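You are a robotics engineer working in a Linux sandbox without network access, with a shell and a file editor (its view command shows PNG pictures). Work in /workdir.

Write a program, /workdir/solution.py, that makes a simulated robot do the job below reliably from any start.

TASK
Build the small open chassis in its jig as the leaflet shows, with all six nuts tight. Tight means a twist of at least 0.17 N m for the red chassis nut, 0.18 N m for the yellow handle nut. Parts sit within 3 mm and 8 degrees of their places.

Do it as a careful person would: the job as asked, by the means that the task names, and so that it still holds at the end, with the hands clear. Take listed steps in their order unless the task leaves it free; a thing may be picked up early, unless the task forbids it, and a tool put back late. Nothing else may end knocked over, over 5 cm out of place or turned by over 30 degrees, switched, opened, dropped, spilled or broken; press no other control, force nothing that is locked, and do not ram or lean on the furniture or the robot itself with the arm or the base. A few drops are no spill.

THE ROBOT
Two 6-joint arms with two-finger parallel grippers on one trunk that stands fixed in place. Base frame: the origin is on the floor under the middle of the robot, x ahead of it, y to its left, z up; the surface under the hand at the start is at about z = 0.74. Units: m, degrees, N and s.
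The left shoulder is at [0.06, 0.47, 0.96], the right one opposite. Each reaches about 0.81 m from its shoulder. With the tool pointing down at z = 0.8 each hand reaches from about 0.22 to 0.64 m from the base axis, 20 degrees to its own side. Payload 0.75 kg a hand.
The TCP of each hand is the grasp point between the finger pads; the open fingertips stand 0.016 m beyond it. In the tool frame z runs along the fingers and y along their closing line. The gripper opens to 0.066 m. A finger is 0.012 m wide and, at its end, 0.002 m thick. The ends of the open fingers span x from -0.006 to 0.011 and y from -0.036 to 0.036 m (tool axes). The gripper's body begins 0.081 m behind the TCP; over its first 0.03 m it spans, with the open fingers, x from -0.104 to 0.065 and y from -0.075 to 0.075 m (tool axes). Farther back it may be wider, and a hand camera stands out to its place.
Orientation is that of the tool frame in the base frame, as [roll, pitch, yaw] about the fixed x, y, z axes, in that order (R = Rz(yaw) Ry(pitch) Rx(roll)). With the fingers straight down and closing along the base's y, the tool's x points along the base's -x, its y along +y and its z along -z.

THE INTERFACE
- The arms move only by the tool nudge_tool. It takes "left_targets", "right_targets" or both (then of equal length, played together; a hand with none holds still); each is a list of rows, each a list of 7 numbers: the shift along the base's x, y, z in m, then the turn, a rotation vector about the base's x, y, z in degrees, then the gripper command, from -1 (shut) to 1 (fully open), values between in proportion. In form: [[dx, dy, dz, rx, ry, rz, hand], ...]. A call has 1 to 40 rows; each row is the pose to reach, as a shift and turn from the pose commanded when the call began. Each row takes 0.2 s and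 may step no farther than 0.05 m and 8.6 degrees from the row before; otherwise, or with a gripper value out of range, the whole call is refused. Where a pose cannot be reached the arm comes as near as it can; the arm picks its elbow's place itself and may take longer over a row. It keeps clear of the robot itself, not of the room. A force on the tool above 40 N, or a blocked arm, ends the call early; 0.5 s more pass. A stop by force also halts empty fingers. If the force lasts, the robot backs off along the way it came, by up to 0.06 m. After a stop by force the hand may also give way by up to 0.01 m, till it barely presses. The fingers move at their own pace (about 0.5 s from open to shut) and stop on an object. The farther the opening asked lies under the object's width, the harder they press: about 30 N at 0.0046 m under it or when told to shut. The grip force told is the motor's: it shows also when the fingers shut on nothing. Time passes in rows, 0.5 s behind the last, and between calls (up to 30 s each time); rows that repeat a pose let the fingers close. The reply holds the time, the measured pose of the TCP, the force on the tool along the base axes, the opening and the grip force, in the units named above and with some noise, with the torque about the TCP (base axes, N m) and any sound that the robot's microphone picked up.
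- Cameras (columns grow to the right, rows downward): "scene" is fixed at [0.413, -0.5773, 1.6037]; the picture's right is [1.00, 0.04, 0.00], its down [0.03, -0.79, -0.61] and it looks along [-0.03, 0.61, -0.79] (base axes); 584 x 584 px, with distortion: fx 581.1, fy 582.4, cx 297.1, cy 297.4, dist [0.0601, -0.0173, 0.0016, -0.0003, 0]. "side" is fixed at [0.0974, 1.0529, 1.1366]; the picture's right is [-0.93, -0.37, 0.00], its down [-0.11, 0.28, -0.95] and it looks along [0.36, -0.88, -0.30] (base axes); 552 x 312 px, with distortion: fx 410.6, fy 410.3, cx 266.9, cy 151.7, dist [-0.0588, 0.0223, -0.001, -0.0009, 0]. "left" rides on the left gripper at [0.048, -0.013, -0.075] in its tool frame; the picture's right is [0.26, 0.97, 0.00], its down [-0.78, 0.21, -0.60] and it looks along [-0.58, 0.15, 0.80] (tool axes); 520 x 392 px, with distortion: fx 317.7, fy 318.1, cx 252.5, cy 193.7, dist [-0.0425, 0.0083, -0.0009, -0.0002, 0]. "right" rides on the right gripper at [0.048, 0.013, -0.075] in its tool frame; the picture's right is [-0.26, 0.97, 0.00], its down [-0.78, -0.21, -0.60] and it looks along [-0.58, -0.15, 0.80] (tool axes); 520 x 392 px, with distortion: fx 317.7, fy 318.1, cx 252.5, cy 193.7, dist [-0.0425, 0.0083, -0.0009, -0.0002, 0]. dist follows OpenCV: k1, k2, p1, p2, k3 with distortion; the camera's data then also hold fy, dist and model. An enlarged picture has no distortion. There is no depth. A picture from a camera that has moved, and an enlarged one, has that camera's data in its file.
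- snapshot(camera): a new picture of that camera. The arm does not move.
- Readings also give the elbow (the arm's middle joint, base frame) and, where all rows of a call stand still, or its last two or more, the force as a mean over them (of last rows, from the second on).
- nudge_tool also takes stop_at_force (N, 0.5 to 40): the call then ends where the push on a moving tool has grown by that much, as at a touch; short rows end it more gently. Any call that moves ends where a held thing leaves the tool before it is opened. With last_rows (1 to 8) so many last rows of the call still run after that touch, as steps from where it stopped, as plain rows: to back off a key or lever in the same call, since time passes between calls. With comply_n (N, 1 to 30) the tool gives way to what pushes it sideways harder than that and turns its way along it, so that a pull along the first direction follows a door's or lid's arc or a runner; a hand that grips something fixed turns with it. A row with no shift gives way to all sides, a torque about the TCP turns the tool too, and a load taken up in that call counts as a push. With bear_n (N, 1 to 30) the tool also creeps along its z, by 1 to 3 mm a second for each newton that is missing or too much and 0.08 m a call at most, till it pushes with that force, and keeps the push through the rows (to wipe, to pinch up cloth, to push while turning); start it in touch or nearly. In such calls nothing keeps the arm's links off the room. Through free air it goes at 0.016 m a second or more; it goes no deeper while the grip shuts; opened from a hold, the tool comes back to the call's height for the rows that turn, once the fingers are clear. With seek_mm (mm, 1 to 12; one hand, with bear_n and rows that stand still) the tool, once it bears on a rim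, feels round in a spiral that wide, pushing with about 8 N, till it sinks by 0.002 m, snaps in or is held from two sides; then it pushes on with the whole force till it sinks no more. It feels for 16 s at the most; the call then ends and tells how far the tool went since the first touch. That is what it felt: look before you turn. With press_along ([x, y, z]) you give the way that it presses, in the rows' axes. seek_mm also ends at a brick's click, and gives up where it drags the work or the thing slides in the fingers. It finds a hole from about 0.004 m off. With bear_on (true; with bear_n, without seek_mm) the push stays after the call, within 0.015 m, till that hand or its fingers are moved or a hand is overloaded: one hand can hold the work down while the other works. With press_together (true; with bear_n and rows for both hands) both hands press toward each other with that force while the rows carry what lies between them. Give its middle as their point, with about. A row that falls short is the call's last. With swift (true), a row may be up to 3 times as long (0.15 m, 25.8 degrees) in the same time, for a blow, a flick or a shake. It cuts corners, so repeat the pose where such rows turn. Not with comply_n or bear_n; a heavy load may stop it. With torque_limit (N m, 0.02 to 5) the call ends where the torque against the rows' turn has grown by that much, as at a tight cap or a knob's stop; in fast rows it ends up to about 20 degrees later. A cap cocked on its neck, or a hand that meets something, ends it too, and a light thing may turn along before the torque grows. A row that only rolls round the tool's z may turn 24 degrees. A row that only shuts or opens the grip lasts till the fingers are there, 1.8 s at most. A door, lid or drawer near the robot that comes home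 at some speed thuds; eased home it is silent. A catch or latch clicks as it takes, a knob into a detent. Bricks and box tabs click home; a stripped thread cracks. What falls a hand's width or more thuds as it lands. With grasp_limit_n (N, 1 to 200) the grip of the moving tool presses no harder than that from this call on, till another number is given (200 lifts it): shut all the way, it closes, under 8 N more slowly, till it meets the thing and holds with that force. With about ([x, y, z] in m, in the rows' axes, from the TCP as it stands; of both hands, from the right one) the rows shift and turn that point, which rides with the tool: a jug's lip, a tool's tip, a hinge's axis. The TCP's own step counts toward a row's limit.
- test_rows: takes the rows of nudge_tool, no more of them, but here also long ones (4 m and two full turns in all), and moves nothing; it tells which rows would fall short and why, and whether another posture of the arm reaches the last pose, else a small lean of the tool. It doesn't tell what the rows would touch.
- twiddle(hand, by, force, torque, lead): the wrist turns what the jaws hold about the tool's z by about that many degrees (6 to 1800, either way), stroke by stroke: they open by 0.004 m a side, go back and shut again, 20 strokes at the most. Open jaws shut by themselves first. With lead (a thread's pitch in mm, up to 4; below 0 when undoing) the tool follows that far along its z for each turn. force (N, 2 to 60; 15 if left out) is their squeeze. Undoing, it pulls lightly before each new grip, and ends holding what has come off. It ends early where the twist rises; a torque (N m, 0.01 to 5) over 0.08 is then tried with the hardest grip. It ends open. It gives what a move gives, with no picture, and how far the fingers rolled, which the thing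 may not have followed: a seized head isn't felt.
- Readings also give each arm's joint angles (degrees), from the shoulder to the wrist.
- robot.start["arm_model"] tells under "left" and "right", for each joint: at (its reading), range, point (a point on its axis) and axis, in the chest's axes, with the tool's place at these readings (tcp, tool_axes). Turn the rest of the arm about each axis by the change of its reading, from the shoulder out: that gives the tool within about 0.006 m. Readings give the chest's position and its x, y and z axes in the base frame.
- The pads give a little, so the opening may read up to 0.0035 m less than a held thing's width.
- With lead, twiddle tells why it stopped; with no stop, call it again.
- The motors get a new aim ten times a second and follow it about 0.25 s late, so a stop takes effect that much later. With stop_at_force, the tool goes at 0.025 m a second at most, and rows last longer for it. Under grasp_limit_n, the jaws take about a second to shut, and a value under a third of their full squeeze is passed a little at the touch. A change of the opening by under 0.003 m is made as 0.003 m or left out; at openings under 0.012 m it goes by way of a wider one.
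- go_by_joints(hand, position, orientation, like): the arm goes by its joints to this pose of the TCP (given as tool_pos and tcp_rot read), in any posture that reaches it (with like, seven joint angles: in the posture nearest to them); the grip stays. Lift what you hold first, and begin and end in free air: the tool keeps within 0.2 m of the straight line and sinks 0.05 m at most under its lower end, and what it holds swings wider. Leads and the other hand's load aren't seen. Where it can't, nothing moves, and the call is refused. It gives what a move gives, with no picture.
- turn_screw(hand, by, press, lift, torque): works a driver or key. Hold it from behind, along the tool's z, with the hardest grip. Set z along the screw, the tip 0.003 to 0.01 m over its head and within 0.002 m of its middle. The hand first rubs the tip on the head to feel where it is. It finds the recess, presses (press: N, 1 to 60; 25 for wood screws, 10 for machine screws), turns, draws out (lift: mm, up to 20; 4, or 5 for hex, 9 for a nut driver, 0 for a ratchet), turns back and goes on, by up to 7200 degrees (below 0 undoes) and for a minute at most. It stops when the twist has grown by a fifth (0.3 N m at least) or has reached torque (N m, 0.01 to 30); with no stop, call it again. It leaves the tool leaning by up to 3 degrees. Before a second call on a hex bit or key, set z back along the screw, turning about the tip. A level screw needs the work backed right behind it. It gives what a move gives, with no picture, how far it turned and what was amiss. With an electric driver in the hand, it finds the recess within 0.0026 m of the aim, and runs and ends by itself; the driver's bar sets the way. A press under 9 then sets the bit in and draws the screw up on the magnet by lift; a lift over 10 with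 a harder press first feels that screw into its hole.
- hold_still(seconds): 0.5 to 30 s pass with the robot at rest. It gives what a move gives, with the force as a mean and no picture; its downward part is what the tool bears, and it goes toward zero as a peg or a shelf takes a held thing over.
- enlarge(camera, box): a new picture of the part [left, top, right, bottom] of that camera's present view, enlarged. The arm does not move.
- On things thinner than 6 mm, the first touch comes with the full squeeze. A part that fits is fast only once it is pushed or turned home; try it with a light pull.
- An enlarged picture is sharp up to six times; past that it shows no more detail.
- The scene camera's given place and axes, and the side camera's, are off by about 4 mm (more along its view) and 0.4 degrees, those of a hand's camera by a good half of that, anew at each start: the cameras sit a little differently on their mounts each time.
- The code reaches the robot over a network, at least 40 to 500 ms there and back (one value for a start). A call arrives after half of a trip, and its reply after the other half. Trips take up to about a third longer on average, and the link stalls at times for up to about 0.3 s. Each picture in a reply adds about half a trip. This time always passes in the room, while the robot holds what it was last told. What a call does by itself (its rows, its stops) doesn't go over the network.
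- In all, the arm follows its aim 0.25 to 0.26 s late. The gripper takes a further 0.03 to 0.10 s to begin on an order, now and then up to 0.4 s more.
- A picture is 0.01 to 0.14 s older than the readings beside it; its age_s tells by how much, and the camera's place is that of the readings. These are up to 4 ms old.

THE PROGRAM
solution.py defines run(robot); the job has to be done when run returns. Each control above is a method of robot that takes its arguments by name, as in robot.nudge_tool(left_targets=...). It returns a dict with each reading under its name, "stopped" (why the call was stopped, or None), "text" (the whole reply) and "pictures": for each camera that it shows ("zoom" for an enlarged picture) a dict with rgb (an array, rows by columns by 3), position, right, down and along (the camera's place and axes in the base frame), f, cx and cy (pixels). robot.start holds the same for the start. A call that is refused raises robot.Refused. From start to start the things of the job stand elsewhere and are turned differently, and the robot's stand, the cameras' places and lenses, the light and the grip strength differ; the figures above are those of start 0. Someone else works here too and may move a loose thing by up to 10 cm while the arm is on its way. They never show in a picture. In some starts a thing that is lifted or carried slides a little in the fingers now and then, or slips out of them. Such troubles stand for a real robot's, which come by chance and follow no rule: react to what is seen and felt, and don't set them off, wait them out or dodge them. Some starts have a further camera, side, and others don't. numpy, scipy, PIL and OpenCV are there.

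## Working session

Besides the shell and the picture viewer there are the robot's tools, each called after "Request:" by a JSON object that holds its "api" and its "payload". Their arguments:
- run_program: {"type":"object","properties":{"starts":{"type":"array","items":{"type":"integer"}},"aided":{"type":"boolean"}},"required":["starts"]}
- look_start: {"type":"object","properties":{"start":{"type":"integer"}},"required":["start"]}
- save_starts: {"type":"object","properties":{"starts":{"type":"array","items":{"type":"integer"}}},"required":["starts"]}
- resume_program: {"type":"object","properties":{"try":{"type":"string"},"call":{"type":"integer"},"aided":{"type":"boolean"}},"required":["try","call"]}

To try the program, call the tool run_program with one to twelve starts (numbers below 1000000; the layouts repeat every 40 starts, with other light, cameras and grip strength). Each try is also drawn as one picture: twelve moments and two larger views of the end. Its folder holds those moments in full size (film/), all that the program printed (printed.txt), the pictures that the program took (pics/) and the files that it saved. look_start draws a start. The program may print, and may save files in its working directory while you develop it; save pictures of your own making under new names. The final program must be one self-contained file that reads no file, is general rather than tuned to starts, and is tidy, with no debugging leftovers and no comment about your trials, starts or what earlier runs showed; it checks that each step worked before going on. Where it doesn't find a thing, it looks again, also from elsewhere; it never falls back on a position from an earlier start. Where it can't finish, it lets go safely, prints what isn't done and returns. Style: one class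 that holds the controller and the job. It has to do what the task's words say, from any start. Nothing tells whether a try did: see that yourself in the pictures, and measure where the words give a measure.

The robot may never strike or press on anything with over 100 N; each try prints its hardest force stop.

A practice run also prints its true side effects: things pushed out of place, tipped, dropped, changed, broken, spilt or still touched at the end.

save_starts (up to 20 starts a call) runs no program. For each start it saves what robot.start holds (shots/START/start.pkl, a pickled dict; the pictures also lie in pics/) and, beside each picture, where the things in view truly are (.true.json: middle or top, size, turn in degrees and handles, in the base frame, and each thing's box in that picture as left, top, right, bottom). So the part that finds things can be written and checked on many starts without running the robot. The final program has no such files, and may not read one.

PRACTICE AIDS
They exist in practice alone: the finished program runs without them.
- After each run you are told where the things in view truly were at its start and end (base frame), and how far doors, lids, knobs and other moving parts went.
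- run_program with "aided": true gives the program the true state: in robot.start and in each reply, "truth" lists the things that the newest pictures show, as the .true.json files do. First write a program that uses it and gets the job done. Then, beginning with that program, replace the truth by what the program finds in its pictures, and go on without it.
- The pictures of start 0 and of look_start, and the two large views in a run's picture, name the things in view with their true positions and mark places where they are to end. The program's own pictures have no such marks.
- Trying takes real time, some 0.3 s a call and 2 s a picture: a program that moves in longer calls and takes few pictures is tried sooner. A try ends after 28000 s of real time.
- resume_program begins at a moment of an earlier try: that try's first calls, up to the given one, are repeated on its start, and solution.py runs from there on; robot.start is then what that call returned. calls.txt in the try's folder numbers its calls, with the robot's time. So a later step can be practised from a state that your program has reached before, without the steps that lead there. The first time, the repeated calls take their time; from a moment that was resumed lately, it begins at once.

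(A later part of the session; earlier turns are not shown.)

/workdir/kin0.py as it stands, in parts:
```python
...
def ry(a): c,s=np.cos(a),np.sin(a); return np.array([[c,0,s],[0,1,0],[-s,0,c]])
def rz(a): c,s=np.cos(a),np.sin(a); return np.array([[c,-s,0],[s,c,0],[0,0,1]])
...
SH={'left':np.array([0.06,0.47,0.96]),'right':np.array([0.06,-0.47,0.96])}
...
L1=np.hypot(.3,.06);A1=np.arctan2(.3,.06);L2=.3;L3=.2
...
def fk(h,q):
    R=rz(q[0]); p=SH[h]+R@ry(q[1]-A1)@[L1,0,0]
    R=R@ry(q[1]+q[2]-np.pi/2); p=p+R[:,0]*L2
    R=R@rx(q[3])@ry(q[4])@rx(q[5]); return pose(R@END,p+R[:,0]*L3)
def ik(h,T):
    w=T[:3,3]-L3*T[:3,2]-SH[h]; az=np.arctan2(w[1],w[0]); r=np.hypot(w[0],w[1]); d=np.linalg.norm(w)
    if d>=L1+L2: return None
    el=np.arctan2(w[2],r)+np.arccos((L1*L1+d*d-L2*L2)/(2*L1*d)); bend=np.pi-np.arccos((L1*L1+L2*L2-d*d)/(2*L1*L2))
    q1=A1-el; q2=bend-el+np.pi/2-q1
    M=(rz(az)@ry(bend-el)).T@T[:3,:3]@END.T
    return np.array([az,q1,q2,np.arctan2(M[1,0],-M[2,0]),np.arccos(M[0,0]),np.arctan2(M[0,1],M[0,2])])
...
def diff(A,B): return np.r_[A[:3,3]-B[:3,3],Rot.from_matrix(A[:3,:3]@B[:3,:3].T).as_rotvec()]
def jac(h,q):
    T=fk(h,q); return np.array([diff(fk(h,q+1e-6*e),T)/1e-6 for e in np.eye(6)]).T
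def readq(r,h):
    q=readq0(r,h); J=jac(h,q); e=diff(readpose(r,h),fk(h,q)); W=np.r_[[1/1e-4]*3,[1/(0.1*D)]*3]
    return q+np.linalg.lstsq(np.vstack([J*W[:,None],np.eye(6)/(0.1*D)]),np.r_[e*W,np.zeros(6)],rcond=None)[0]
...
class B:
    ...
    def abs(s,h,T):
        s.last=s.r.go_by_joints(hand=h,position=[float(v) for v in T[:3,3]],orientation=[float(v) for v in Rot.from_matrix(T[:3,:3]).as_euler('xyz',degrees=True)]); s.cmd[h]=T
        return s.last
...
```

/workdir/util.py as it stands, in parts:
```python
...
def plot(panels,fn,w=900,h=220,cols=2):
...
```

```bash
cd /workdir && cat src/c_parts.py src/d_vision.py
```

```text
DIM=dict(jx=90,jy=125,jz=8,jc=8,jb=2,px=60,py=90,po=16.5,pi=13,pz=5,sy=114,sr=4.5,
 fw=12,fz=14,fc=2,fb=0.8,fp=3,fq=11.5,fr=3,fh=67,fk=0.8,
 rh=3.5,rp=35,rpr=2.4,rph=29.5,re=20,cr=2.9,ch=103,ct=10.5,cT=13,cz=28,cw=8,
 uh=2.7,us=3.2,ui=1.6,ud=4,uc=1,
 bw=9,bz=10,bh=3.3,bs=38,bsr=3.5,bsz=16,
 hz=10,hh=3.5,hw=10,he=101,hs=79,hn=8,hk=62,hg=34,hgz=35,
 nr=11.6,nz=15,nh=3.2,yr=14.5,yz=15,yh=3.2)
def draw_jig(d,s):
    add_rounded_block(s, d['jx'], d['jy'], 0, d['jz'], d['jc'], d['jb'], WOOD)
    for x, y in itertools.product((-d['px'], d['px']), (-d['py'], d['py'])):
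        o=d['po']
        add_prism(s, rectangle(x - o, x + o, y - o, y + o), d['jz'], d['jz']+d['pz'], solid=False, rim=(0.5, 0.7), uprights=0.5)
    for y in (-d['sy'], d['sy']):
        add_mark(s, ring(0, y, d['sr'], 24), d['jz']+0.5, paint=ANY)
    return s
def draw_foot(d,s):
    add_rounded_block(s, d['fw'], d['fw'], d['fp'], d['fz'], d['fc'], d['fb'], ANY, foot=1.0)
    add_rounded_block(s, d['fq'], d['fq'], 0, d['fp'], d['fc'], 0.01, BLACK)
    add_stud(s, 0, d['fr'], d['fz'], d['fh'], d['fk'])
    return s
def draw_rail(d,s,half):
    e=half-d['re']
    add_prism(s, rectangle(-e, e, -10, 10), 0, 20, BLACK, skip=(1, 3), rim=(0.3, 0.7))
    for k in (-1, 1):
        add_prism(s, rectangle(*sorted((k*e, k*half)), -10, 10), 0, 20, rim=(0.5, 1))
        add_hole(s, k * (half - 10), d['rh'], 0, 20)
    return s
def draw_long(d,s):
    draw_rail(d,s,100)
    for k in (-1, 1):
        add_stud(s, k * d['rp'], d['rpr'], 20, d['rph'], 0.8)
    return s
def draw_cross(d,s):
    draw_rail(d,s,70)
    add_stud(s, 0, d['cr'], 20, d['ch'], d['fk'])
    for k in (-1, 1):
        add_prism(s, rectangle(*sorted((k*d['ct'], k*d['cT'])), -d['cw'], d['cw']), 20, d['cz'], rim=(0.3, 0.3), uprights=0.3)
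    return s
def draw_upright(d,s):
    quarter = np.array([[10, -10+d['uc']], [10, -d['us']], [d['ud'], -d['ui']], [d['ud'], d['ui']], [10, d['us']], [10, 10-d['uc']]])
    outline = np.vstack([quarter @ rot_z(k * 90 * DEG)[:2, :2].T for k in range(4)])
    add_prism(s, outline, 0, 60, solid=False, rim=(0.3, 1.5), uprights=0.3)
    for k in range(4):
        add_solid(s, [[d['ui'], d['ud']], [d['ud'], d['ui']], [10, d['us']], [10, 10-d['uc']], [10-d['uc'], 10], [d['us'], 10]], 0, 60, pose(rotation=rot_z(k * 90 * DEG)))
    add_solid(s, rectangle(-4, 4, -4, 4), 0, 60)
    h=d['uh']
    q = np.array([[h, -h*0.5], [h, h*0.5]])
    add_mark(s, np.vstack([q @ rot_z(k * 90 * DEG)[:2, :2].T for k in range(4)]), 60, weight=1.5)
    return s
def draw_carrier(d,s):
    add_prism(s, rectangle(-70, 70, -d['bw'], d['bw']), 0, d['bz'], BLUE, rim=(0.7, 1))
    for k in (-1, 1):
        add_hole(s, k * 60, d['bh'], 0, d['bz'])
        add_prism(s, ring(k * d['bs'], 0, d['bsr'], 6), d['bz'], d['bsz'], rim=(0.5, 0.5), uprights=0.5)
    return s
def draw_handle(d,s):
    for k in (-1, 1):
        add_prism(s, rectangle(*sorted((k*d['hs'], k*d['he'])), -d['hw'], d['hw']), 0, d['hz'], ORANGE, skip=(2+k,), rim=(0.7, 1))
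        add_hole(s, k * 90, d['hh'], 0, d['hz'])
        add_prism(s, rectangle(*sorted((k*d['hk'], k*d['hs'])), -d['hn'], d['hn']), 0, d['hz'], ORANGE, skip=(1,3), rim=(0.7, 0.7))
        rise=np.array([k*(d['hg']-d['hk']),d['hgz']-d['hz']]); L=norm(rise)/2
        frame=pose([k*(d['hg']+d['hk'])/2,0,(d['hgz']+d['hz'])/2-5],rot_y(k*np.arctan2(rise[1],abs(rise[0]))))
        add_prism(s, rectangle(-L,L,-d['hn'],d['hn']), -5, 5, ORANGE, frame, skip=(1,3), rim=(0.5,0.5))
    add_prism(s, rectangle(-d['hg'], d['hg'], -d['hn'], d['hn']), d['hgz']-10, d['hgz'], ORANGE, skip=(1,3), rim=(0.3,0.3))
    return s
def draw_nut(s,r,z,h,paint):
    add_prism(s, ring(0, 0, r, 48), 0, z, paint, solid=False, rim=(0.7, 1), uprights=0)
    add_flanks(s, 0, r+0.3, 0, z, paint, 0.5)
    add_hole(s, 0, h, 0, z)
    return s
DRAW=dict(jig=draw_jig,foot=draw_foot,long=draw_long,cross=draw_cross,upright=draw_upright,carrier=draw_carrier,handle=draw_handle,
  red=lambda d,s:draw_nut(s,d['nr'],d['nz'],d['nh'],RED),yellow=lambda d,s:draw_nut(s,d['yr'],d['yz'],d['yh'],YELLOW))
# ---------------------------------------------------------------- looking at edges
# A view is a picture with a pinhole lens; its eye holds the camera's pose (x right, y down, z ahead).

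def project(view, points):
    local = apply(inverse(view.eye.pose), points)
    depth = np.maximum(local[..., 2], 1e-3)
    return local[..., :2] / depth[..., None] * view.f + view.centre, depth


def in_picture(view, pixels, border=0):
    size = np.array(view.rgb.shape[1::-1])
    return ((pixels >= border) & (pixels <= size - 1 - border)).all(-1)


def world_solids(bodies):
    """Planes, middles and sizes of the bodies' solids; a body's blur is how much larger it is taken to be."""
    planes, middles, reaches = [], [], []
    for body in bodies:
        normals = body.shape.planes[..., :3] @ body.pose[:3, :3].T
        grow = getattr(body, "blur", -0.3 * MM)
        planes.append(np.dstack([normals, body.shape.planes[..., 3] + normals @ body.pose[:3, 3] + grow]))
        middles.append(apply(body.pose, body.shape.middles))
        reaches.append(body.shape.reaches + 2 * max(grow, 0))
    return np.vstack(planes), np.vstack(middles), np.concatenate(reaches)


def hidden(points, origin, solids):
    """Which points a solid hides from the origin."""
    planes, middles, reaches = solids
    rays = points - origin
    length = norm(rays)
    ahead = unit(rays) @ (middles - origin).T
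    near = (norm(middles - origin) ** 2 - ahead ** 2 < reaches ** 2) & (ahead > -reaches)
    ray, solid = np.nonzero(near & (ahead - reaches < length[:, None]))
    rate = np.einsum("nkj,nj->nk", planes[solid, :, :3], rays[ray])
    rate[np.abs(rate) < 1e-12] = 1e-12
    share = (planes[..., 3] - planes[..., :3] @ origin)[solid] / rate
    enter = np.where(rate < 0, share, 0).max(1)
    leave = np.where(rate > 0, share, 1).min(1)
    result = np.zeros(len(points), bool)
    result[ray[np.maximum(enter, 0) < np.minimum(leave, 1)]] = True
    return result


def outline_points(shape, origin, pick):
    """Where the picked edge samples show from an origin in the shape's frame, and to which side their paint lies."""
    point, tangent, face1, face2 = shape.point[pick], shape.tangent[pick], shape.face1[pick], shape.face2[pick]
    radius, side = shape.radius[pick], shape.side[pick]
    sight = unit(origin - point)
    facing1, facing2 = (sight * face1).sum(1), (sight * face2).sum(1)
    across = unit(np.cross(tangent, sight))
    mark = (face1 * face2).sum(1) > 0.9999
    middle = unit(face1 + face2)
    outward = across * np.where(side != 0, side, np.where(mark, 1, np.sign((across * middle).sum(1))))[:, None]
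    crease = (np.minimum(facing1, facing2) > 0) & ~mark
    shown = (np.maximum(facing1, facing2) > np.where(mark, 0.15, 0.03)) | (side != 0)
    point = point + radius[:, None] * np.where(crease[:, None], middle, outward)
    weight = shape.weight[pick] * np.where(crease & (radius > 0.5 * MM), 0.15, 1.0)
    weight = weight * np.where(crease & (shape.paint[pick] == BLACK), 0.2, 1.0)
    return point, outward, shown, crease, weight


def visible_samples(view, body, solids, spacing=3.0):
    """The body's edge samples that the view should show, thinned to about one in so many pixels."""
    shape, origin = body.shape, view.eye.pose[:3, 3]
    scale = view.f * MM / max(norm(origin - body.pose[:3, 3]), 0.05)
    share = min(1.0, scale / spacing)
    pick = np.nonzero((np.arange(len(shape.point)) * 0.618034) % 1 < share)[0]
    local, outward, shown, crease, weight = outline_points(shape, apply(inverse(body.pose), origin), pick)
    world = apply(body.pose, local)
    pixels, depth = project(view, world)
    keep = np.nonzero(shown & (depth > 0.02) & in_picture(view, pixels, 4))[0]
    if solids is not None and len(keep):
        keep = keep[~hidden(world[keep], origin, solids)]
    ahead = project(view, world[keep] + 0.1 * MM * shape.tangent[pick[keep]] @ body.pose[:3, :3].T)[0]
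    aside = project(view, world[keep] + 0.1 * MM * outward[keep] @ body.pose[:3, :3].T)[0]
    run = unit(ahead - pixels[keep])
    normal = np.c_[run[:, 1], -run[:, 0]]
    normal *= np.where(((aside - pixels[keep]) * normal).sum(1) < 0, -1, 1)[:, None]
    return Record(view=view, body=body, pick=pick[keep], local=local[keep], pixels=pixels[keep], normal=normal,
                  paint=shape.paint[pick[keep]], crease=crease[keep], weight=weight[keep], scale=view.f / depth[keep])


def paint_match(paint, rgb):
    """How well colours (0 to 255, last axis) fit a paint, from 0 to 1."""
    r, g, b = np.moveaxis(rgb + 8.0, -1, 0)
    if paint == RED:
        value = np.minimum(r / g - 1.5, (b / g - 0.68) * 4)
    elif paint == YELLOW:
        value = np.minimum(g / b - 1.55, (g / r - 0.62) * 5)
    elif paint == BLUE:
        value = b / r - 1.45
    elif paint == ORANGE:
        value = np.minimum(np.minimum(r / g - 1.3, g / b - 1.05), (0.7 - g / r) * 5) * 1.5
    elif paint == WOOD:
        value = np.minimum((r / b - 1.1) * 3, np.minimum((g / r - 0.72) * 5, 2.2 - r / b))
    elif paint == BLACK:
        value = (75 - np.maximum(np.maximum(r, g), b)) / 60
    else:
        return np.ones(rgb.shape[:-1], np.float32)
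    return np.clip(value / 0.35, 0, 1)


def find_steps(samples, reach, count=4):
    """Searches across each sample for steps in colour; adds their offsets (pixels) and their merits."""
    half = int(np.ceil(reach)) + 3
    offsets = np.arange(-half, half + 1)
    spots = (samples.pixels[:, None] + offsets[:, None] * samples.normal[:, None]).astype(np.float32)
    run = samples.normal[:, None, ::-1].astype(np.float32) * np.float32([1.2, -1.2])
    colour = sum(cv2.remap(samples.view.smooth, spots + k * run, None, cv2.INTER_LINEAR, borderMode=cv2.BORDER_REPLICATE)
                 for k in (-1, 0, 1)) / 3
    slope = norm(colour[:, 2:] - colour[:, :-2])
    before, middle, after = slope[:, 1:-3], slope[:, 2:-2], slope[:, 3:-1]
    inner, outer = colour[:, 1:-5], colour[:, 5:-1]
    contrast = np.maximum(middle - samples.view.grain, 0) / (25 + colour[:, 3:-3].mean(-1))
    merit = contrast ** 2 / (contrast ** 2 + 0.1 ** 2) * (middle >= before) * (middle > after)
    for paint in np.unique(samples.paint[samples.paint != ANY]):
        rows = samples.paint == paint
        inside, outside = inner[rows], outer[rows]
        if paint == DARKER:
            fit = inside.sum(-1) < outside.sum(-1)
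        else:
            beyond = paint_match(paint, outside)
            if paint == BLACK:
                beyond = inside.sum(-1) > outside.sum(-1)
            fit = paint_match(paint, inside) * np.where(samples.crease[rows, None], beyond, 1 - 0.7 * beyond)
        merit[rows] *= 0.03 + 0.97 * fit
    place = offsets[3:-3] + np.clip(0.5 * (after - before) / np.maximum(2 * middle - before - after, 1e-6), -0.5, 0.5)
    best = np.argsort(-merit, axis=1)[:, :count]
    samples.offset = np.take_along_axis(place, best, 1)
    samples.merit = np.take_along_axis(merit, best, 1)


def match_steps(samples, spread):
    """Soft match of samples to their steps: misfit (pixels), trust in it, and the samples' world points."""
    world = apply(samples.body.pose, samples.local)
    slid = ((project(samples.view, world)[0] - samples.pixels) * samples.normal).sum(1)
    gaps = samples.offset - slid[:, None]
    odds = samples.merit * np.exp(-0.5 * (gaps / spread[:, None]) ** 2)
    total = odds.sum(1)
    return (odds * gaps).sum(1) / (total + 1e-12), total / (total + 0.2), world


def fit_edges(views, bodies, priors, others=(), start=3 * MM, spacing=3.0):
    """Moves bodies and eyes till the bodies' edges lie on those in the views.

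    priors: (thing, expected pose, six deviations) for each body or eye that may move; others only hide things.
    Leaves on each of these its covariance, and on each body the share and number of samples that were found."""
    slot = {id(thing): 6 * k for k, (thing, _, _) in enumerate(priors)}
    width, sets = start, []
    while True:
        last = width < 0.3 * MM
        solids = world_solids([*bodies, *others])
        sets = [visible_samples(v, b, solids, spacing if width < 1.5 * MM else 2 * spacing) for v in views for b in bodies]
        sets = [s for s in sets if len(s.pick)]
        for samples in sets:
            find_steps(samples, np.clip(2.5 * width * samples.scale.mean(), 3, 70))
        for shrink in (1.0, 0.85, 0.7, 0.6, 0.5):
            matrix, vector = np.zeros((6 * len(priors),) * 2), np.zeros(6 * len(priors))
            for thing, expected, deviations in priors:
                span = slice(slot[id(thing)], slot[id(thing)] + 6)
                matrix[span, span] += np.diag(np.asarray(deviations) ** -2.0)
                vector[span] += difference(expected, thing.pose) * np.asarray(deviations) ** -2.0
            for samples in sets:
                spread = np.maximum(width * shrink * samples.scale, 0.8)
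                samples.misfit, samples.trust, world = match_steps(samples, spread)
                eye = samples.view.eye
                tilt = (samples.normal * (samples.pixels - samples.view.centre)).sum(1) / samples.view.f
                push = (np.c_[samples.normal, -tilt] * samples.scale[:, None]) @ eye.pose[:3, :3].T
                free = [(thing, sign) for thing, sign in ((samples.body, 1), (eye, -1)) if id(thing) in slot]
                if not free:
                    continue
                rows = np.hstack([sign * np.c_[push, np.cross(world - thing.pose[:3, 3], push)] for thing, sign in free])
                index = np.concatenate([slot[id(thing)] + np.arange(6) for thing, _ in free])
                weight = samples.weight * samples.trust / (spread ** 2 + (0.25 * MM * samples.scale) ** 2)
                matrix[np.ix_(index, index)] += rows.T @ (rows * weight[:, None])
                vector[index] += rows.T @ (weight * samples.misfit)
            step = np.linalg.solve(matrix, vector)
            for thing, _, _ in priors:
                thing.pose = moved(thing.pose, step[slot[id(thing)]:slot[id(thing)] + 6])
        if last:
            break
        width *= 0.5
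    covariance = np.linalg.inv(matrix)
    for thing, _, _ in priors:
        span = slice(slot[id(thing)], slot[id(thing)] + 6)
        thing.covariance = covariance[span, span]
    for thing in [*bodies, *(v.eye for v in views)]:
        own = [s for s in sets if thing is s.body or thing is s.view.eye]
        thing.seen = sum((s.weight * s.trust).sum() for s in own)
        thing.match = thing.seen / (sum(s.weight.sum() for s in own) + 5)
    return sets


def make_view(picture, eye):
    rgb = np.ascontiguousarray(picture["rgb"][..., :3])
    smooth = cv2.GaussianBlur(rgb.astype(np.float32), (0, 0), 0.7)
    grain = 1.2 * np.median(norm(smooth[::4, 2::2] - smooth[::4, :-2:2]))
    return Record(rgb=rgb, smooth=smooth, grain=grain, eye=eye, f=picture["f"],
                  centre=np.array([picture["cx"], picture["cy"]]))


def camera_pose(picture):
    axes = np.array([picture["right"], picture["down"], picture["along"]], float).T
    return pose(picture["position"], Rotation.from_matrix(axes).as_matrix())
```

```bash
cd /workdir && cat kin0.py util.py dev.py fing.py cal3.py
```

```text
import numpy as np, pickle, time
from scipy.spatial.transform import Rotation as Rot
D=np.pi/180
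def rx(a): c,s=np.cos(a),np.sin(a); return np.array([[1,0,0],[0,c,-s],[0,s,c]])
def ry(a): c,s=np.cos(a),np.sin(a); return np.array([[c,0,s],[0,1,0],[-s,0,c]])
def rz(a): c,s=np.cos(a),np.sin(a); return np.array([[c,-s,0],[s,c,0],[0,0,1]])
def pose(R=np.eye(3),p=(0,0,0)):
    T=np.eye(4);T[:3,:3]=R;T[:3,3]=p;return T
SH={'left':np.array([0.06,0.47,0.96]),'right':np.array([0.06,-0.47,0.96])}
SG={'left':np.array([-1,1,1,-1,1,-1]),'right':np.ones(6)}
L1=np.hypot(.3,.06);A1=np.arctan2(.3,.06);L2=.3;L3=.2
END=ry(np.pi/2)
def fk(h,q):
    R=rz(q[0]); p=SH[h]+R@ry(q[1]-A1)@[L1,0,0]
    R=R@ry(q[1]+q[2]-np.pi/2); p=p+R[:,0]*L2
    R=R@rx(q[3])@ry(q[4])@rx(q[5]); return pose(R@END,p+R[:,0]*L3)
def ik(h,T):
    w=T[:3,3]-L3*T[:3,2]-SH[h]; az=np.arctan2(w[1],w[0]); r=np.hypot(w[0],w[1]); d=np.linalg.norm(w)
    if d>=L1+L2: return None
    el=np.arctan2(w[2],r)+np.arccos((L1*L1+d*d-L2*L2)/(2*L1*d)); bend=np.pi-np.arccos((L1*L1+L2*L2-d*d)/(2*L1*L2))
    q1=A1-el; q2=bend-el+np.pi/2-q1
    M=(rz(az)@ry(bend-el)).T@T[:3,:3]@END.T
    return np.array([az,q1,q2,np.arctan2(M[1,0],-M[2,0]),np.arccos(M[0,0]),np.arctan2(M[0,1],M[0,2])])
def readpose(r,h): return pose(Rot.from_euler('xyz',r[h+'_tcp_rot'],degrees=True).as_matrix(),r[h+'_tool_pos'])
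def readq0(r,h): return np.array(r[h+'_joint angles'])[[0,1,3,4,5,6]]*D*SG[h]
def diff(A,B): return np.r_[A[:3,3]-B[:3,3],Rot.from_matrix(A[:3,:3]@B[:3,:3].T).as_rotvec()]
def jac(h,q):
    T=fk(h,q); return np.array([diff(fk(h,q+1e-6*e),T)/1e-6 for e in np.eye(6)]).T
def readq(r,h):
    q=readq0(r,h); J=jac(h,q); e=diff(readpose(r,h),fk(h,q)); W=np.r_[[1/1e-4]*3,[1/(0.1*D)]*3]
    return q+np.linalg.lstsq(np.vstack([J*W[:,None],np.eye(6)/(0.1*D)]),np.r_[e*W,np.zeros(6)],rcond=None)[0]
def down(p,yaw=0,lean=0,side=0):
    return pose(rz(yaw*D)@ry(-lean*D)@rx(side*D)@np.diag([-1.,1,-1]),p)
class B:
    def __init__(s,robot):
        s.r=robot; s.last=robot.start; s.cmd={h:readpose(s.last,h) for h in SH}; s.g={h:1 for h in SH}; s.log=[]
    def rows(s,h,Ts,g=None,**k):
        if g is not None: s.g[h]=g
        rows=[]
        for T in Ts:
            d=diff(T,s.cmd[h]); rows.append([*map(float,d[:3]),*map(float,d[3:]/D),float(s.g[h])])
        s.last=s.r.nudge_tool(**{h+'_targets':rows},**k); s.cmd[h]=Ts[-1]
        if s.last['stopped']: print('STOPPED',s.last['stopped'])
        return s.last
    def go(s,h,T,g=None,step=0.04,**k):
        d=diff(T,s.cmd[h]); n=int(max(np.linalg.norm(d[:3])/step,np.linalg.norm(d[3:])/(8*D)))+1; C=s.cmd[h]
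        return s.rows(h,[pose(Rot.from_rotvec(d[3:]*i/n).as_matrix()@C[:3,:3],C[:3,3]+d[:3]*i/n) for i in range(1,n+1)],g,**k)
    def abs(s,h,T):
        s.last=s.r.go_by_joints(hand=h,position=[float(v) for v in T[:3,3]],orientation=[float(v) for v in Rot.from_matrix(T[:3,:3]).as_euler('xyz',degrees=True)]); s.cmd[h]=T
        return s.last
    def pic(s,c,box=None,tag=None):
        r=s.r.snapshot(camera=c) if box is None else s.r.enlarge(camera=c,box=[int(b) for b in box])
        p=list(r['pictures'].values())[0]; s.log.append(dict(cam=c,box=box,tag=tag,pic=p,read={k:v for k,v in s.last.items() if k!='pictures'},cmd=dict(s.cmd))); return p
    def save(s): pickle.dump(s.log,open('log.pkl','wb'))
if __name__=='__main__':
    for n in range(6):
        r=pickle.load(open(f'shots/{n}/start.pkl','rb'))
        for h in SH:
            q=np.array(r['arm_model'][h]['at'])[[0,1,3,4,5,6]]*D*SG[h]
            print(np.round(diff(fk(h,q),readpose(r,h))*([1e3]*3+[1/D]*3),2), np.round((ik(h,fk(h,q))-q)/D,3))
def lookat(h,X,dist,az,el):
    """tool pose whose camera looks at X from dist, tool yaw az, camera elevation el (54 = tool vertical)"""
    T=down([0,0,0],az,54-el); s=1 if h=='left' else -1
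    c=np.array([0.048,-0.013*s,-0.075]); a=np.array([-0.58,0.15*s,0.80])
    T[:3,3]=np.array(X)-T[:3,:3]@(c+a*dist); return T
def uv(p,X):
    X=np.array(X)-p['position']; z=X@p['along']; return np.array([p['f']*(X@p['right'])/z+p['cx'],p['f']*(X@p['down'])/z+p['cy']])
import numpy as np, cv2, json, pickle, glob
def proj(p,X):
    X=np.asarray(X,float)-np.asarray(p['position'])
    z=X@np.asarray(p['along']); x=X@np.asarray(p['right'])/z; y=X@np.asarray(p['down'])/z
    if p.get('dist') is not None:
        k1,k2,p1,p2,k3=p['dist']; r=x*x+y*y; g=1+r*(k1+r*(k2+r*k3))
        x,y=x*g+2*p1*x*y+p2*(r+2*x*x), y*g+p1*(r+2*y*y)+2*p2*x*y
    return np.stack([p['f']*x+p['cx'],p.get('fy',p['f'])*y+p['cy']],-1)
def ortho(p,z=0.748,x0=0.15,x1=0.85,y0=-0.6,y1=0.7,res=0.002):
    xs=np.arange(x1,x0,-res); ys=np.arange(y1,y0,-res)
    X,Y=np.meshgrid(xs,ys,indexing='ij'); uv=proj(p,np.stack([X,Y,np.full_like(X,z)],-1)).astype(np.float32)
    return cv2.remap(p['rgb'],uv[...,0],uv[...,1],cv2.INTER_LINEAR)
def loadpic(fn):
    j=json.load(open(fn[:-3]+'json')); 
    for k in ('position','right','down','along'): j[k]=np.array(j[k])
    j['rgb']=cv2.imread(fn)[...,::-1].copy(); return j
def tile(ims,cols,fn):
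    h=max(i.shape[0] for i in ims); w=max(i.shape[1] for i in ims); rows=-(-len(ims)//cols)
    W=np.zeros((h*rows,w*cols,3),np.uint8)
    for k,i in enumerate(ims):
        if i.ndim==2: i=np.dstack([i]*3)
        W[h*(k//cols):h*(k//cols)+i.shape[0],w*(k%cols):w*(k%cols)+i.shape[1]]=i
    cv2.imwrite(fn,W[...,::-1])
def plot(panels,fn,w=900,h=220,cols=2):
    ims=[]; C=[(200,0,0),(0,140,0),(0,0,220),(200,120,0),(160,0,160),(0,150,150),(0,0,0)]
    for title,series in panels:
        im=np.full((h,w,3),255,np.uint8)
        series=[(np.arange(len(s)),np.asarray(s,float)) if not isinstance(s,tuple) else (np.asarray(s[0],float),np.asarray(s[1],float)) for s in series]
        x0=min(s[0].min() for s in series);x1=max(s[0].max() for s in series);y0=min(s[1].min() for s in series);y1=max(s[1].max() for s in series)+1e-9
        for k in range(5):
            y=h-10-k*(h-30)//4; cv2.line(im,(45,y),(w,y),(225,225,225)); cv2.putText(im,'%.3g'%(y0+k*(y1-y0)/4),(0,y),0,0.4,(0,0,0))
        for (x,y),c in zip(series,C*3):
            P=np.c_[50+(x-x0)/(x1-x0+1e-9)*(w-60),h-10-(y-y0)/(y1-y0)*(h-30)].astype(np.int32)
            cv2.polylines(im,[P],False,c,1,cv2.LINE_AA)
            for p in P: cv2.circle(im,tuple(int(v) for v in p),2,c,-1)
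        cv2.putText(im,title+'  x %.3g..%.3g'%(x0,x1),(50,12),0,0.45,(0,0,0)); ims.append(im)
    tile(ims,cols,fn)
import pickle
for f in ('a_geom','b_shapes','c_parts','d_vision'): exec(compile(open(f'/workdir/src/{f}.py').read(),f,'exec'))
from util import tile, plot
np.set_printoptions(precision=2,suppress=True,linewidth=200)
def undist(p):
    if p.get('dist') is None: return p
    K=np.array([[p['f'],0,p['cx']],[0,p['fy'],p['cy']],[0,0,1]]); K2=K.copy(); K2[1,1]=p['f']
    q=dict(p); q['rgb']=cv2.undistort(p['rgb'],K,np.array(p['dist']),None,K2); q['dist']=None; return q
def overlay(view,sets,k=1):
    im=cv2.resize(view.rgb,None,fx=k,fy=k,interpolation=cv2.INTER_CUBIC)
    for s in sets:
        if s.view is not view: continue
        px=(project(view,apply(s.body.pose,s.local))[0]+0.5)*k-0.5
        for p,t in zip(px,getattr(s,'trust',np.ones(len(px)))):
            cv2.circle(im,(int(round(p[0]*16)),int(round(p[1]*16))),10,(0,255,0) if t>0.4 else (255,0,255),-1,cv2.LINE_AA,4)
    return im
def coarse(view,body,span=0.03,step=0.003,solids=None):
    """shift the eye sideways to best edge score"""
    s=visible_samples(view,body,solids,4)
    gx=cv2.Sobel(view.smooth,-1,1,0); gy=cv2.Sobel(view.smooth,-1,0,1)
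    sc=s.scale.mean(); n=int(span*sc); st=max(1,int(step*sc/3))
    ang=(np.round(np.arctan2(s.normal[:,1],s.normal[:,0])/np.pi*8).astype(int))%8
    H,W=view.rgb.shape[:2]; tot=np.zeros((2*n+1,2*n+1),np.float32)
    for a in range(8):
        c,sn=np.cos(a*np.pi/8),np.sin(a*np.pi/8)
        m=np.maximum(norm(gx*c+gy*sn)-norm(-gx*sn+gy*c),0)/(25+view.smooth.mean(-1)); m=(m/(m+0.5)).astype(np.float32)
        m=cv2.GaussianBlur(m,(0,0),max(1.5,sc*0.0008)); m=np.pad(m,n)
        for p,w in zip(s.pixels[ang==a].round().astype(int),s.weight[ang==a]): tot+=w*m[p[1]:p[1]+2*n+1,p[0]:p[0]+2*n+1]
    j,i=np.unravel_index(tot.argmax(),tot.shape); d=np.array([i-n,j-n,0])/view.f
    R=view.eye.pose[:3,:3]; view.eye.pose=moved(view.eye.pose,np.r_[0,0,0,R@np.array([d[1],-d[0],0])])
from dev import *
import dimfit as DF, cal3, kin0
def add_wedge(shape, near, far, paint=BLACK):
    """near/far: (x0,x1,y0,y1,z)"""
    a=np.c_[rectangle(*near[:4]),[near[4]]*4]; b=np.c_[rectangle(*far[:4]),[far[4]]*4]
    mid=(a.mean(0)+b.mean(0))/2
    n=unit(np.cross(np.roll(a,-1,0)-a,b-a)); n*=np.sign(((a-mid)*n).sum(1))[:,None]
    up=EZ*np.sign(near[4]-far[4])
    for i in range(4):
        add_edge(shape,a[i],b[i],n[i-1],n[i],paint,spacing=0.5)
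        add_edge(shape,a[i],a[(i+1)%4],n[i],up,paint,spacing=0.25)
    N=np.vstack([n,up,-up]); off=np.r_[(n*a).sum(1),up@a[0],-up@b[0]]
    shape.solids.append((np.c_[N,off*MM][np.arange(SIDES)%6],np.vstack([a,b])*MM))
def draw(gap):
    def f(d,s):
        for k in (-1,1):
            add_wedge(s,(d['xa'],d['xb'],*sorted((k*(gap/2+d['y0']),k*(gap/2+d['y1']))),d['zt']),(d['xc'],d['xd'],*sorted((k*(gap/2+d['yi']),k*(gap/2+d['yo']))),-30))
        return s
    return f
d=dict(xa=-2.2,xb=7.7,y0=0,y1=1.5,zt=16,xc=-25,xd=20,yi=4.5,yo=21)
res=cal3.calibrate('008_start2'); res0=cal3.calibrate('008_start0')
G=[]
for run,rs in (('008_start2',res),('008_start0',res0)):
    L=[l for l in pickle.load(open(f'runs/{run}/log.pkl','rb')) if l['tag'] in('grip','own')]
    for a,b in list(zip(L[::2],L[1::2])):
        E=rs['right'][0](a['pic'])@rs['right'][1]; T=rs['left'][0](b['pic']); g=b['read']['left_finger_gap']*1e3
        e=inverse(T)@E; G.append(([make_view(a['pic'],Record(pose=e))],Record(pose=np.eye(4)),e,[.001]*3+[.002]*3,g))
    for b in (L[1],L[9],L[11]):
        e=rs['left'][1]; G.append(([make_view(b['pic'],Record(pose=e))],Record(pose=np.eye(4)),e,[.0012]*3+[.003]*3,b['read']['left_finger_gap']*1e3))
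n0=len(G)
for s in range(12):
    r=pickle.load(open(f'shots/{s}/start.pkl','rb'))
    for h in HANDS:
        e=inverse(kin0.readpose(r,h))@camera_pose(r['pictures'][h]); G.append(([make_view(undist(r['pictures'][h]),Record(pose=e))],Record(pose=np.eye(4)),e,[.0012]*3+[.003]*3,r[h+'_finger_gap']*1e3))
names=list(d); d0=dict(d)
for it in range(9):
    H=np.eye(len(names))/9; g=np.array([d0[n]-d[n] for n in names])/9; w=max(3*MM*0.65**it,0.2*MM); ims=[];ms=[]; cache={}
    for vs,body,e0,dev,gap in G:
        key=round(gap,1)
        if key not in cache:
            DF.DRAW['f']=draw(gap); sh,cn=DF.build('f',d); cache[key]=sh,[DF.build('f',{**d,n:d[n]+0.01},cn)[0] for n in names]
        sh,shs=cache[key]
        body.shape=sh; eye=vs[0].eye
        sets=fit_edges(vs,[body],[(eye,e0,dev)],start=w); ms.append(body.match); ims.append(overlay(vs[0],sets))
        A=np.diag(np.r_[np.array(dev)**-2.,np.zeros(len(names))]); b=np.r_[difference(e0,eye.pose)*np.array(dev)**-2.,np.zeros(len(names))]
        for s in sets:
            find_steps(s,max(3,2.5*w*s.scale.mean())); spread=np.maximum(w*s.scale*0.7,0.8); mis,tr,world=match_steps(s,spread)
            tilt=(s.normal*(s.pixels-s.view.centre)).sum(1)/s.view.f; push=(np.c_[s.normal,-tilt]*s.scale[:,None])@eye.pose[:3,:3].T
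            o=eye.pose[:3,3]; l0=outline_points(sh,o,s.pick)[0]
            Jd=np.array([((outline_points(x,o,s.pick)[0]-l0)/0.01*push).sum(1) for x in shs]).T
            J=np.c_[-push,-np.cross(world-eye.pose[:3,3],push),Jd]; W=s.weight*tr/(spread**2)
            A+=J.T@(J*W[:,None]); b+=J.T@(W*mis)
        K=np.linalg.solve(A[:6,:6],A[:6,6:]); H+=A[6:,6:]-A[6:,:6]@K; g+=b[6:]-K.T@b[:6]
    st=np.linalg.solve(H,g)
    for n,x in zip(names,st): d[n]+=x
print(np.array(ms),{k:round(float(v),2) for k,v in d.items()})
E=np.array([difference(g[0][0].eye.pose,g[2])*([1e3]*3+[1/DEG]*3) for g in G]); print(E[6:9],E[15:18],E[n0:].mean(0),E[n0:].std(0),sep='\n')
tile([ims[i] for i in (0,1,2,5,6,7,n0+2,n0+3)],4,'pics/m1.png')
from dev import *
import kin0
from scipy.optimize import least_squares
def calibrate(run):
  out,sc=pickle.load(open(f'cal_{run}.pkl','rb')); res={}
  for h in HANDS:
    O=[o for o in out if o['h']==h and o['match']>0.42]
    mounts=[inverse(kin0.readpose(o['read'],h))@o['e0'] for o in O]; M=mounts[0]
    M=moved(M,np.median([difference(m,M) for m in mounts],0))
    Q=[kin0.ik(h,o['e0']@inverse(M)) for o in O]
    Ls=[np.linalg.cholesky(np.linalg.inv(o['cov']+np.diag([.3e-3]*3+[.05*DEG]*3)**2)).T for o in O]
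    def tool(x,q,h=h): return moved(pose(kin0.SH[h]),x[6:12])@pose(-kin0.SH[h])@kin0.fk(h,q+x[:6])
    SD=np.r_[[.05]*6,[.005]*3,[.005]*3,[.0015]*3,[.003]*3]
    f=lambda z:np.concatenate([Ls[i]@difference(tool(z*SD,Q[i])@moved(M,(z*SD)[12:]),O[i]['e']) for i in range(len(O))]+[z])
    x=least_squares(f,np.zeros(18),loss='soft_l1').x*SD
    res[h]=(lambda p,x=x,M=M,h=h,tool=tool:tool(x,kin0.ik(h,camera_pose(p)@inverse(M))),moved(M,x[12:]))
    print(h,M[:3,3]*1e3,x[12:]*([1e3]*3+[1/DEG]*3))
  return res
if __name__=='__main__':
  run='008_start2'; res=calibrate(run)
  L=[l for l in pickle.load(open(f'runs/{run}/log.pkl','rb')) if l['tag'] in('grip','own')]
  ims=[]
  for a,b in list(zip(L[::2],L[1::2])):
    E=res['right'][0](a['pic'])@res['right'][1]; T=res['left'][0](b['pic'])
    v=make_view(a['pic'],Record(pose=E)); o=apply(inverse(T),E[:3,3]); print(o,b['read']['left_finger_gap'])
    ax=EY if abs(o[0])>abs(o[1])*1.2 else EX
    if 0.5<abs(o[0]/o[1])<2: continue
    U,Z=np.meshgrid(np.arange(-.11,.11,.00025),np.arange(-.19,.03,.00025))
    px=project(v,apply(T,U[...,None]*ax+Z[...,None]*EZ))[0].astype(np.float32)
    im=cv2.remap(v.rgb,px,None,cv2.INTER_CUBIC); im=(255*(im/255.)**0.5).astype(np.uint8)
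    for k in range(0,880,40):
        c=(255,0,0) if k==440 else (0,200,0); im[::3,k]=c; im[k,::3]=(255,0,0) if k==760 else (0,200,0)
        if k%80==40: cv2.putText(im,str(k//4-110),(k-10,875),0,0.45,(0,0,255)); cv2.putText(im,str(k//4-190),(0,k),0,0.45,(0,0,255))
    ims.append(im)
  tile([ims[0],ims[1]],2,'pics/m1.png')
```

View /workdir/start0/pics/000_scene.png

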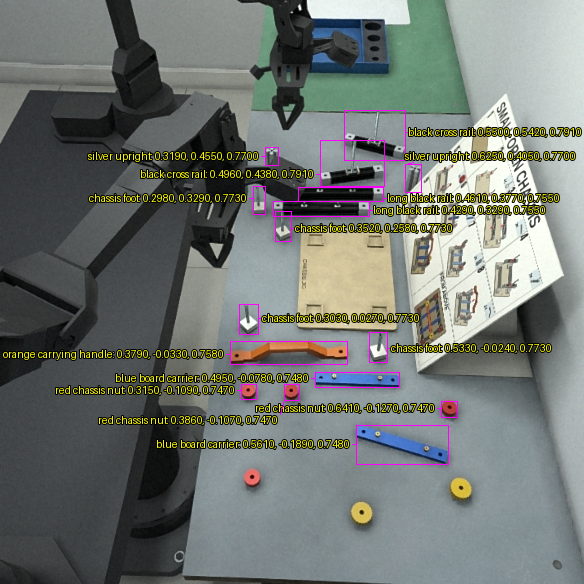

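```bash
cd /workdir && ls pics runs/007_start0 runs/008_start0 | head -60; cat shots/0/pics/*scene*.true.json | head -c 2500; cat solution.py
```

```text
pics:
leaf.png
m1.png
m2.png

runs/007_start0:
calls.txt
film
film.png
log.pkl
pics
printed.txt
solution.py

runs/008_start0:
calls.txt
film
film.png
log.pkl
pics
printed.txt
solution.py
{"time_s": 0.0, "things": [{"name": "chassis foot", "centre": [0.298, 0.329, 0.773], "size": [0.024, 0.024, 0.067], "yaw": -86.0, "tilt": 0, "foot_top_z": [0.74, 0.807], "box": [253, 186, 265, 214]}, {"name": "chassis foot", "centre": [0.303, 0.027, 0.773], "size": [0.024, 0.024, 0.067], "yaw": 134.0, "tilt": 0, "foot_top_z": [0.74, 0.807], "box": [239, 304, 258, 334]}, {"name": "chassis foot", "centre": [0.352, 0.258, 0.773], "size": [0.024, 0.024, 0.067], "yaw": -58.0, "tilt": 0, "foot_top_z": [0.74, 0.807], "box": [275, 211, 291, 241]}, {"name": "chassis foot", "centre": [0.533, -0.024, 0.773], "size": [0.024, 0.024, 0.067], "yaw": -162.0, "tilt": 0, "foot_top_z": [0.74, 0.807], "box": [369, 332, 387, 362]}, {"name": "long black rail", "centre": [0.429, 0.329, 0.755], "size": [0.2, 0.02, 0.03], "yaw": 1.0, "tilt": 0, "foot_top_z": [0.74, 0.769], "box": [273, 201, 369, 216]}, {"name": "black cross rail", "centre": [0.496, 0.438, 0.791], "size": [0.14, 0.02, 0.103], "yaw": 13.0, "tilt": 0, "foot_top_z": [0.74, 0.843], "box": [320, 140, 384, 186]}, {"name": "silver upright", "centre": [0.319, 0.455, 0.77], "size": [0.02, 0.02, 0.06], "yaw": -45.0, "tilt": 0, "foot_top_z": [0.74, 0.8], "box": [265, 147, 278, 165]}, {"name": "blue board carrier", "centre": [0.495, -0.078, 0.748], "size": [0.14, 0.018, 0.016], "yaw": 0.0, "tilt": 0, "foot_top_z": [0.74, 0.756], "box": [315, 372, 399, 387]}, {"name": "long black rail", "centre": [0.461, 0.377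, 0.755], "size": [0.2, 0.02, 0.03], "yaw": 2.0, "tilt": 0, "foot_top_z": [0.74, 0.769], "box": [298, 187, 383, 201]}, {"name": "black cross rail", "centre": [0.55, 0.542, 0.791], "size": [0.14, 0.02, 0.103], "yaw": -21.0, "tilt": 0, "foot_top_z": [0.74, 0.843], "box": [344, 110, 405, 160]}, {"name": "silver upright", "centre": [0.625, 0.405, 0.77], "size": [0.02, 0.02, 0.06], "yaw": 64.0, "tilt": 0, "foot_top_z": [0.74, 0.8], "box": [405, 164, 421, 192]}, {"name": "blue board carrier", "centre": [0.561, -0.189, 0.748], "size": [0.14, 0.018, 0.016], "yaw": -16.0, "tilt": 0, "foot_top_z": [0.74, 0.756], "box": [356, 425, 448, 464]}, {"name": "orange carrying handle", "centre": [0.379, -0.033, 0.758], "size": [0.202, 0.02, 0.036], "yaw": 5.0, "tilt": 0, "foot_top_z": [0.74, 0.776], "box": [230, 341, 347, 364]}, {"name": "red chassis nut", "centre": [0.315, -0.109, 0.747], "size": [0.024, 0.024, 0.015], "yaw": -87.0, "tilt": 0, "foot_top_z": [0.74, 0.755], "box": [241, 384, 256, 399]}, {"name": "red chassis nut", "centre": [0import sys; sys.path.insert(0,'/workdir')
from kin0 import *
def run(robot):
    b=B(robot); rng=np.random.default_rng(1)
    X=np.array([0.475,0.145 if robot.start['left_tool_pos'][1]>0.3 else 0.0,0.748])
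    park={'left':down([0.2,0.75,1.05],60),'right':down([0.2,-0.75,1.05],-60)}
    for h in SH: b.abs(h,park[h])
    p=b.pic('scene',[0,0,584,584],'scene')
    p=robot.start['pictures']['scene']
    u=uv(p,X); w=0.17*p['f']/np.linalg.norm(X-p['position']); b.pic('scene',[u[0]-w,u[1]-w,u[0]+w,u[1]+w],'scenejig')
    for dx in (-.05,.05):
        for dy in (-.08,.08):
            u=uv(p,X+[dx,dy,0]); b.pic('scene',[u[0]-49,u[1]-49,u[0]+49,u[1]+49],'scenejig')
    for h in SH:
        n=0; az0=np.degrees(np.arctan2(*(X-SH[h])[1::-1]))
        while n<36:
            T=lookat(h,X+np.r_[rng.uniform(-.03,.03,2),0],rng.uniform(0.22,0.4),az0+rng.uniform(-70,70),rng.uniform(28,80))
            T[:3,:3]=T[:3,:3]@rx(rng.uniform(-12,12)*D)
            q=ik(h,T)
            if q is None or q[1]>65*D or T[2,3]<0.88 or T[0,3]>0.5 or q[4]>120*D or q[4]<20*D: continue
            try: b.abs(h,T)
            except robot.Refused as e: print(e); continue
            b.pic(h,[0,0,520,392],'cal'); n+=1
            if n%9==0:
                for s in (1,-1):
                    b.go(h,fk(h,q+s*np.array([2,2,-2,3,3,3])*D)); b.go(h,T); b.pic(h,[0,0,520,392],'hyst')
        b.abs(h,park[h])
    b.abs('right',lookat('right',[0.36,0.12,1.03],0.33,70,0))
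    for yaw,g in ((70,1),(-20,1),(-65,1),(-110,1),(70,-0.4),(25,-0.4)):
        b.abs('left',down([0.36,0.12,0.96],yaw,0)); b.go('left',b.cmd['left'],g)
        b.pic('right',[110,60,410,330],tag='grip'); b.pic('left',[0,0,520,392],tag='own')
    b.save()
```

```bash
cd /workdir && cat > lag1.py <<'E'
import pickle, numpy as np, kin0
from kin0 import *
np.set_printoptions(precision=3,suppress=True,linewidth=200)
r=pickle.load(open('shots/0/start.pkl','rb')); print({k:v for k,v in r['arm_model']['left'].items()}); print([k for k in r])
def levers(h,q):
    # torque of unit weights at elbow, wrist, and a point of the gripper
    R=rz(q[0]); e=SH[h]+R@ry(q[1]-A1)@[L1,0,0]; T=fk(h,q); w=T[:3,3]-L3*T[:3,2]
    J=jac(h,q); ax=J[3:].T; org=[SH[h],SH[h],e,w,w,w]
    def tq(p,first,last): return np.array([np.cross(p-org[j],[0,0,-1])@ax[j] if j<=last else 0 for j in range(6)])
    return np.array([tq(e,0,1),tq(w,0,2),tq(T[:3,3],0,5),tq(T[:3,3]+0.1*T[:3,0],0,5)-tq(T[:3,3],0,5)])
for run in ('008_start0','008_start2'):
    L=pickle.load(open(f'runs/{run}/log.pkl','rb'))
    for h in SH:
        O=[l for l in L if l['cam']==h and l['tag'] in('cal','hyst')]
        Qc=np.array([ik(h,l['cmd'][h]) for l in O]); Qr=np.array([readq(l['read'],h) for l in O])
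        lag=((Qr-Qc+np.pi)%(2*np.pi)-np.pi)/D; dq=np.diff(Qc,axis=0,prepend=Qc[:1]); Lv=np.array([levers(h,q) for q in Qr])
        ok=np.array([l['tag']=='cal' for l in O]); ok[0]=False
        print(run,h)
        for j in range(6):
            m=ok&(np.abs(dq[:,j])>3*D)&(np.abs(lag[:,j])<5)
            s=np.sign(dq[m,j]); G=Lv[m,:,j]; g=G@[1.0,1.2,0.5,0]
            A=np.c_[G,s,s*np.abs(g)]
            x=np.linalg.solve(A.T@A+1e-3*np.eye(6),A.T@lag[m,j]); print(j,m.sum(),x,'res',np.std(lag[m,j]-A@x).round(3),'raw',lag[m,j].std().round(2))
E
python3 lag1.py
```

```text
{'at': [26.13, -2.02, 0.0, 105.93, 0.1, 76.93, 25.97], 'range': [[-175.0, 175.0], [-104.0, 70.0], [0.0, 0.0], [2.0, 178.0], [-175.0, 175.0], [-105.0, 126.0], [-175.0, 175.0]], 'point': [[0.06, 0.47, -0.0481], [0.06, 0.47, 0.0], [0.06, 0.47, 0.0], [0.1039, 0.4485, 0.3019], [0.2782, 0.363, 0.2539], [0.3654, 0.3202, 0.2298], [0.3639, 0.3207, 0.1251]], 'axis': [[0.0, 0.0, -1.0], [0.4404, 0.8978, 0.0], [0.0, 0.0, 0.0], [0.4404, 0.8978, 0.0], [-0.8715, 0.4275, 0.2403], [0.44, 0.898, -0.0016], [0.0138, -0.0049, 0.9999]], 'slides': [False, False, False, False, False, False, False], 'tcp': [0.3627, 0.3212, 0.0301], 'tool_axes': [[-0.9999, 0.0016, 0.013], [0.0017, 1.0, 0.0049], [-0.013, 0.0049, -0.9999]]}
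['stopped', 'text', 'time_s', 'left_tool_pos', 'left_tcp_rot', 'left_force', 'left_wrist_torque', 'left_finger_gap', 'left_finger_force', 'left_joint angles', 'left_elbow', 'right_tool_pos', 'right_tcp_rot', 'right_force', 'right_wrist_torque', 'right_finger_gap', 'right_finger_force', 'right_joint angles', 'right_elbow', 'chest position', 'chest axes', 'pictures', 'arm_model']
008_start0 left
0 32 [ 0.     0.     0.    -0.    -0.073 -0.   ] res 0.113 raw 0.13
1 30 [ 0.236  1.145  1.317  0.735 -0.23  -0.619] res 0.096 raw 0.71
2 32 [ 0.     1.415 -0.255 -0.943 -0.976  1.05 ] res 0.144 raw 0.5
3 29 [ 0.     0.     1.668 -0.688 -0.247 -2.076] res 0.112 raw 0.35
4 31 [ 0.     0.     0.464 -1.007 -0.193 -6.961] res 0.149 raw 0.34
5 35 [ 0.     0.     0.    -1.453 -0.24   0.   ] res 0.186 raw 0.3
008_start0 right
0 28 [-0.    -0.    -0.     0.     0.034 -0.   ] res 0.126 raw 0.13
1 32 [ 0.844  1.167  0.849 -0.465 -0.351 -0.525] res 0.147 raw 0.9
2 30 [ 0.     1.673 -0.072  0.143 -0.384 -0.442] res 0.287 raw 0.68
3 32 [ 0.     0.     4.777  0.686 -0.191 -0.829] res 0.167 raw 0.35
4 32 [ 0.     0.     1.212 -1.123 -0.424  5.558] res 0.24 raw 0.43
5 33 [ 0.     0.     0.    -3.935 -0.258 -0.   ] res 0.178 raw 0.32
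008_start2 left
0 31 [-0.    -0.    -0.     0.    -0.031 -0.   ] res 0.103 raw 0.11
1 31 [-2.101  4.572 -0.804  2.676  0.156 -0.977] res 0.169 raw 0.84
2 34 [ 0.    -1.156  1.986 -2.412 -2.242  3.524] res 0.353 raw 0.61
3 30 [ 0.     0.     3.906 -0.217 -0.234  3.243] res 0.145 raw 0.31
4 29 [ 0.     0.    -0.461 -0.796 -0.284  2.016] res 0.244 raw 0.36
5 34 [ 0.     0.    -0.    -0.541 -0.228  0.   ] res 0.168 raw 0.28
008_start2 right
0 31 [-0.    -0.    -0.     0.    -0.046 -0.   ] res 0.106 raw 0.12
1 32 [-2.294  0.889  2.58   0.597  0.097 -0.887] res 0.147 raw 0.84
2 31 [ 0.     5.532 -3.523  1.752 -0.244 -0.474] res 0.313 raw 0.65
3 29 [ 0.     0.     2.442 -0.848 -0.141 -3.473] res 0.137 raw 0.29
4 31 [ 0.     0.     4.264 -0.852 -0.266 -0.845] res 0.22 raw 0.43
5 35 [ 0.     0.     0.    -1.1   -0.285  0.   ] res 0.201 raw 0.35
```

```bash
cd /workdir && cat > lag2.py <<'E'
exec(open('lag1.py').read().split("for run in")[0].replace('print(','(lambda *a:0)('))
from scipy.optimize import least_squares
data=[]
for run in ('008_start0','008_start2'):
    L=pickle.load(open(f'runs/{run}/log.pkl','rb'))
    for h in SH:
        O=[l for l in L if l['cam']==h and l['tag'] in('cal','hyst')]
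        Qc=np.array([ik(h,l['cmd'][h]) for l in O]); Qr=np.array([readq(l['read'],h) for l in O])
        lag=((Qr-Qc+np.pi)%(2*np.pi)-np.pi)/D; dq=np.diff(Qc,axis=0,prepend=Qc[:1]); Lv=np.array([levers(h,q) for q in Qr])
        ok=np.array([l['tag']=='cal' for l in O]); ok[0]=False
        data.append((lag,dq,Lv,ok))
lag,dq,Lv,ok=[np.concatenate(x) for x in zip(*data)]
ims=[]
from util import plot
for j in range(6):
    m=ok&(np.abs(dq[:,j])>3*D)&(np.abs(lag[:,j])<5); s=np.sign(dq[m,j]); G=Lv[m,:,j]
    f=lambda x:np.r_[G@x[:4]-s*(x[4]+x[5]*np.abs(G@x[:4]))-lag[m,j],0.02*x]
    x=least_squares(f,np.r_[1,1,1,0,.2,.2],loss='soft_l1',f_scale=0.1).x; e=f(x)[:-6]
    print(j,x,e.std(),np.median(abs(e))*1.48)
    o=np.argsort(dq[m,j]); ims.append((f'j{j} lag-sag vs dq',[(dq[m,j][o]/D,(lag[m,j]-G@x[:4])[o])]))
plot(ims,'pics/m1.png',w=700)
E
python3 lag2.py
```

```text
0 [0.    0.    0.    0.    0.043 0.   ] 0.12003256919713472 0.1081589102791753
1 [ 0.459  1.332  0.851 -0.498  0.072  0.659] 0.15555669090892632 0.12524906729780638
2 [ 0.     0.669  0.271 -1.515 -0.099  1.569] 0.2983352450558331 0.2205953250998908
3 [ 0.     0.     3.216 -0.501  0.208  0.034] 0.15201296015826904 0.16695387710048826
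4 [ 0.     0.     0.414 -1.01   0.188  1.662] 0.2322234254548507 0.24789011511196804
5 [-0.    -0.    -0.    -2.37   0.25   0.282] 0.1904809303478103 0.21633291059561996
```

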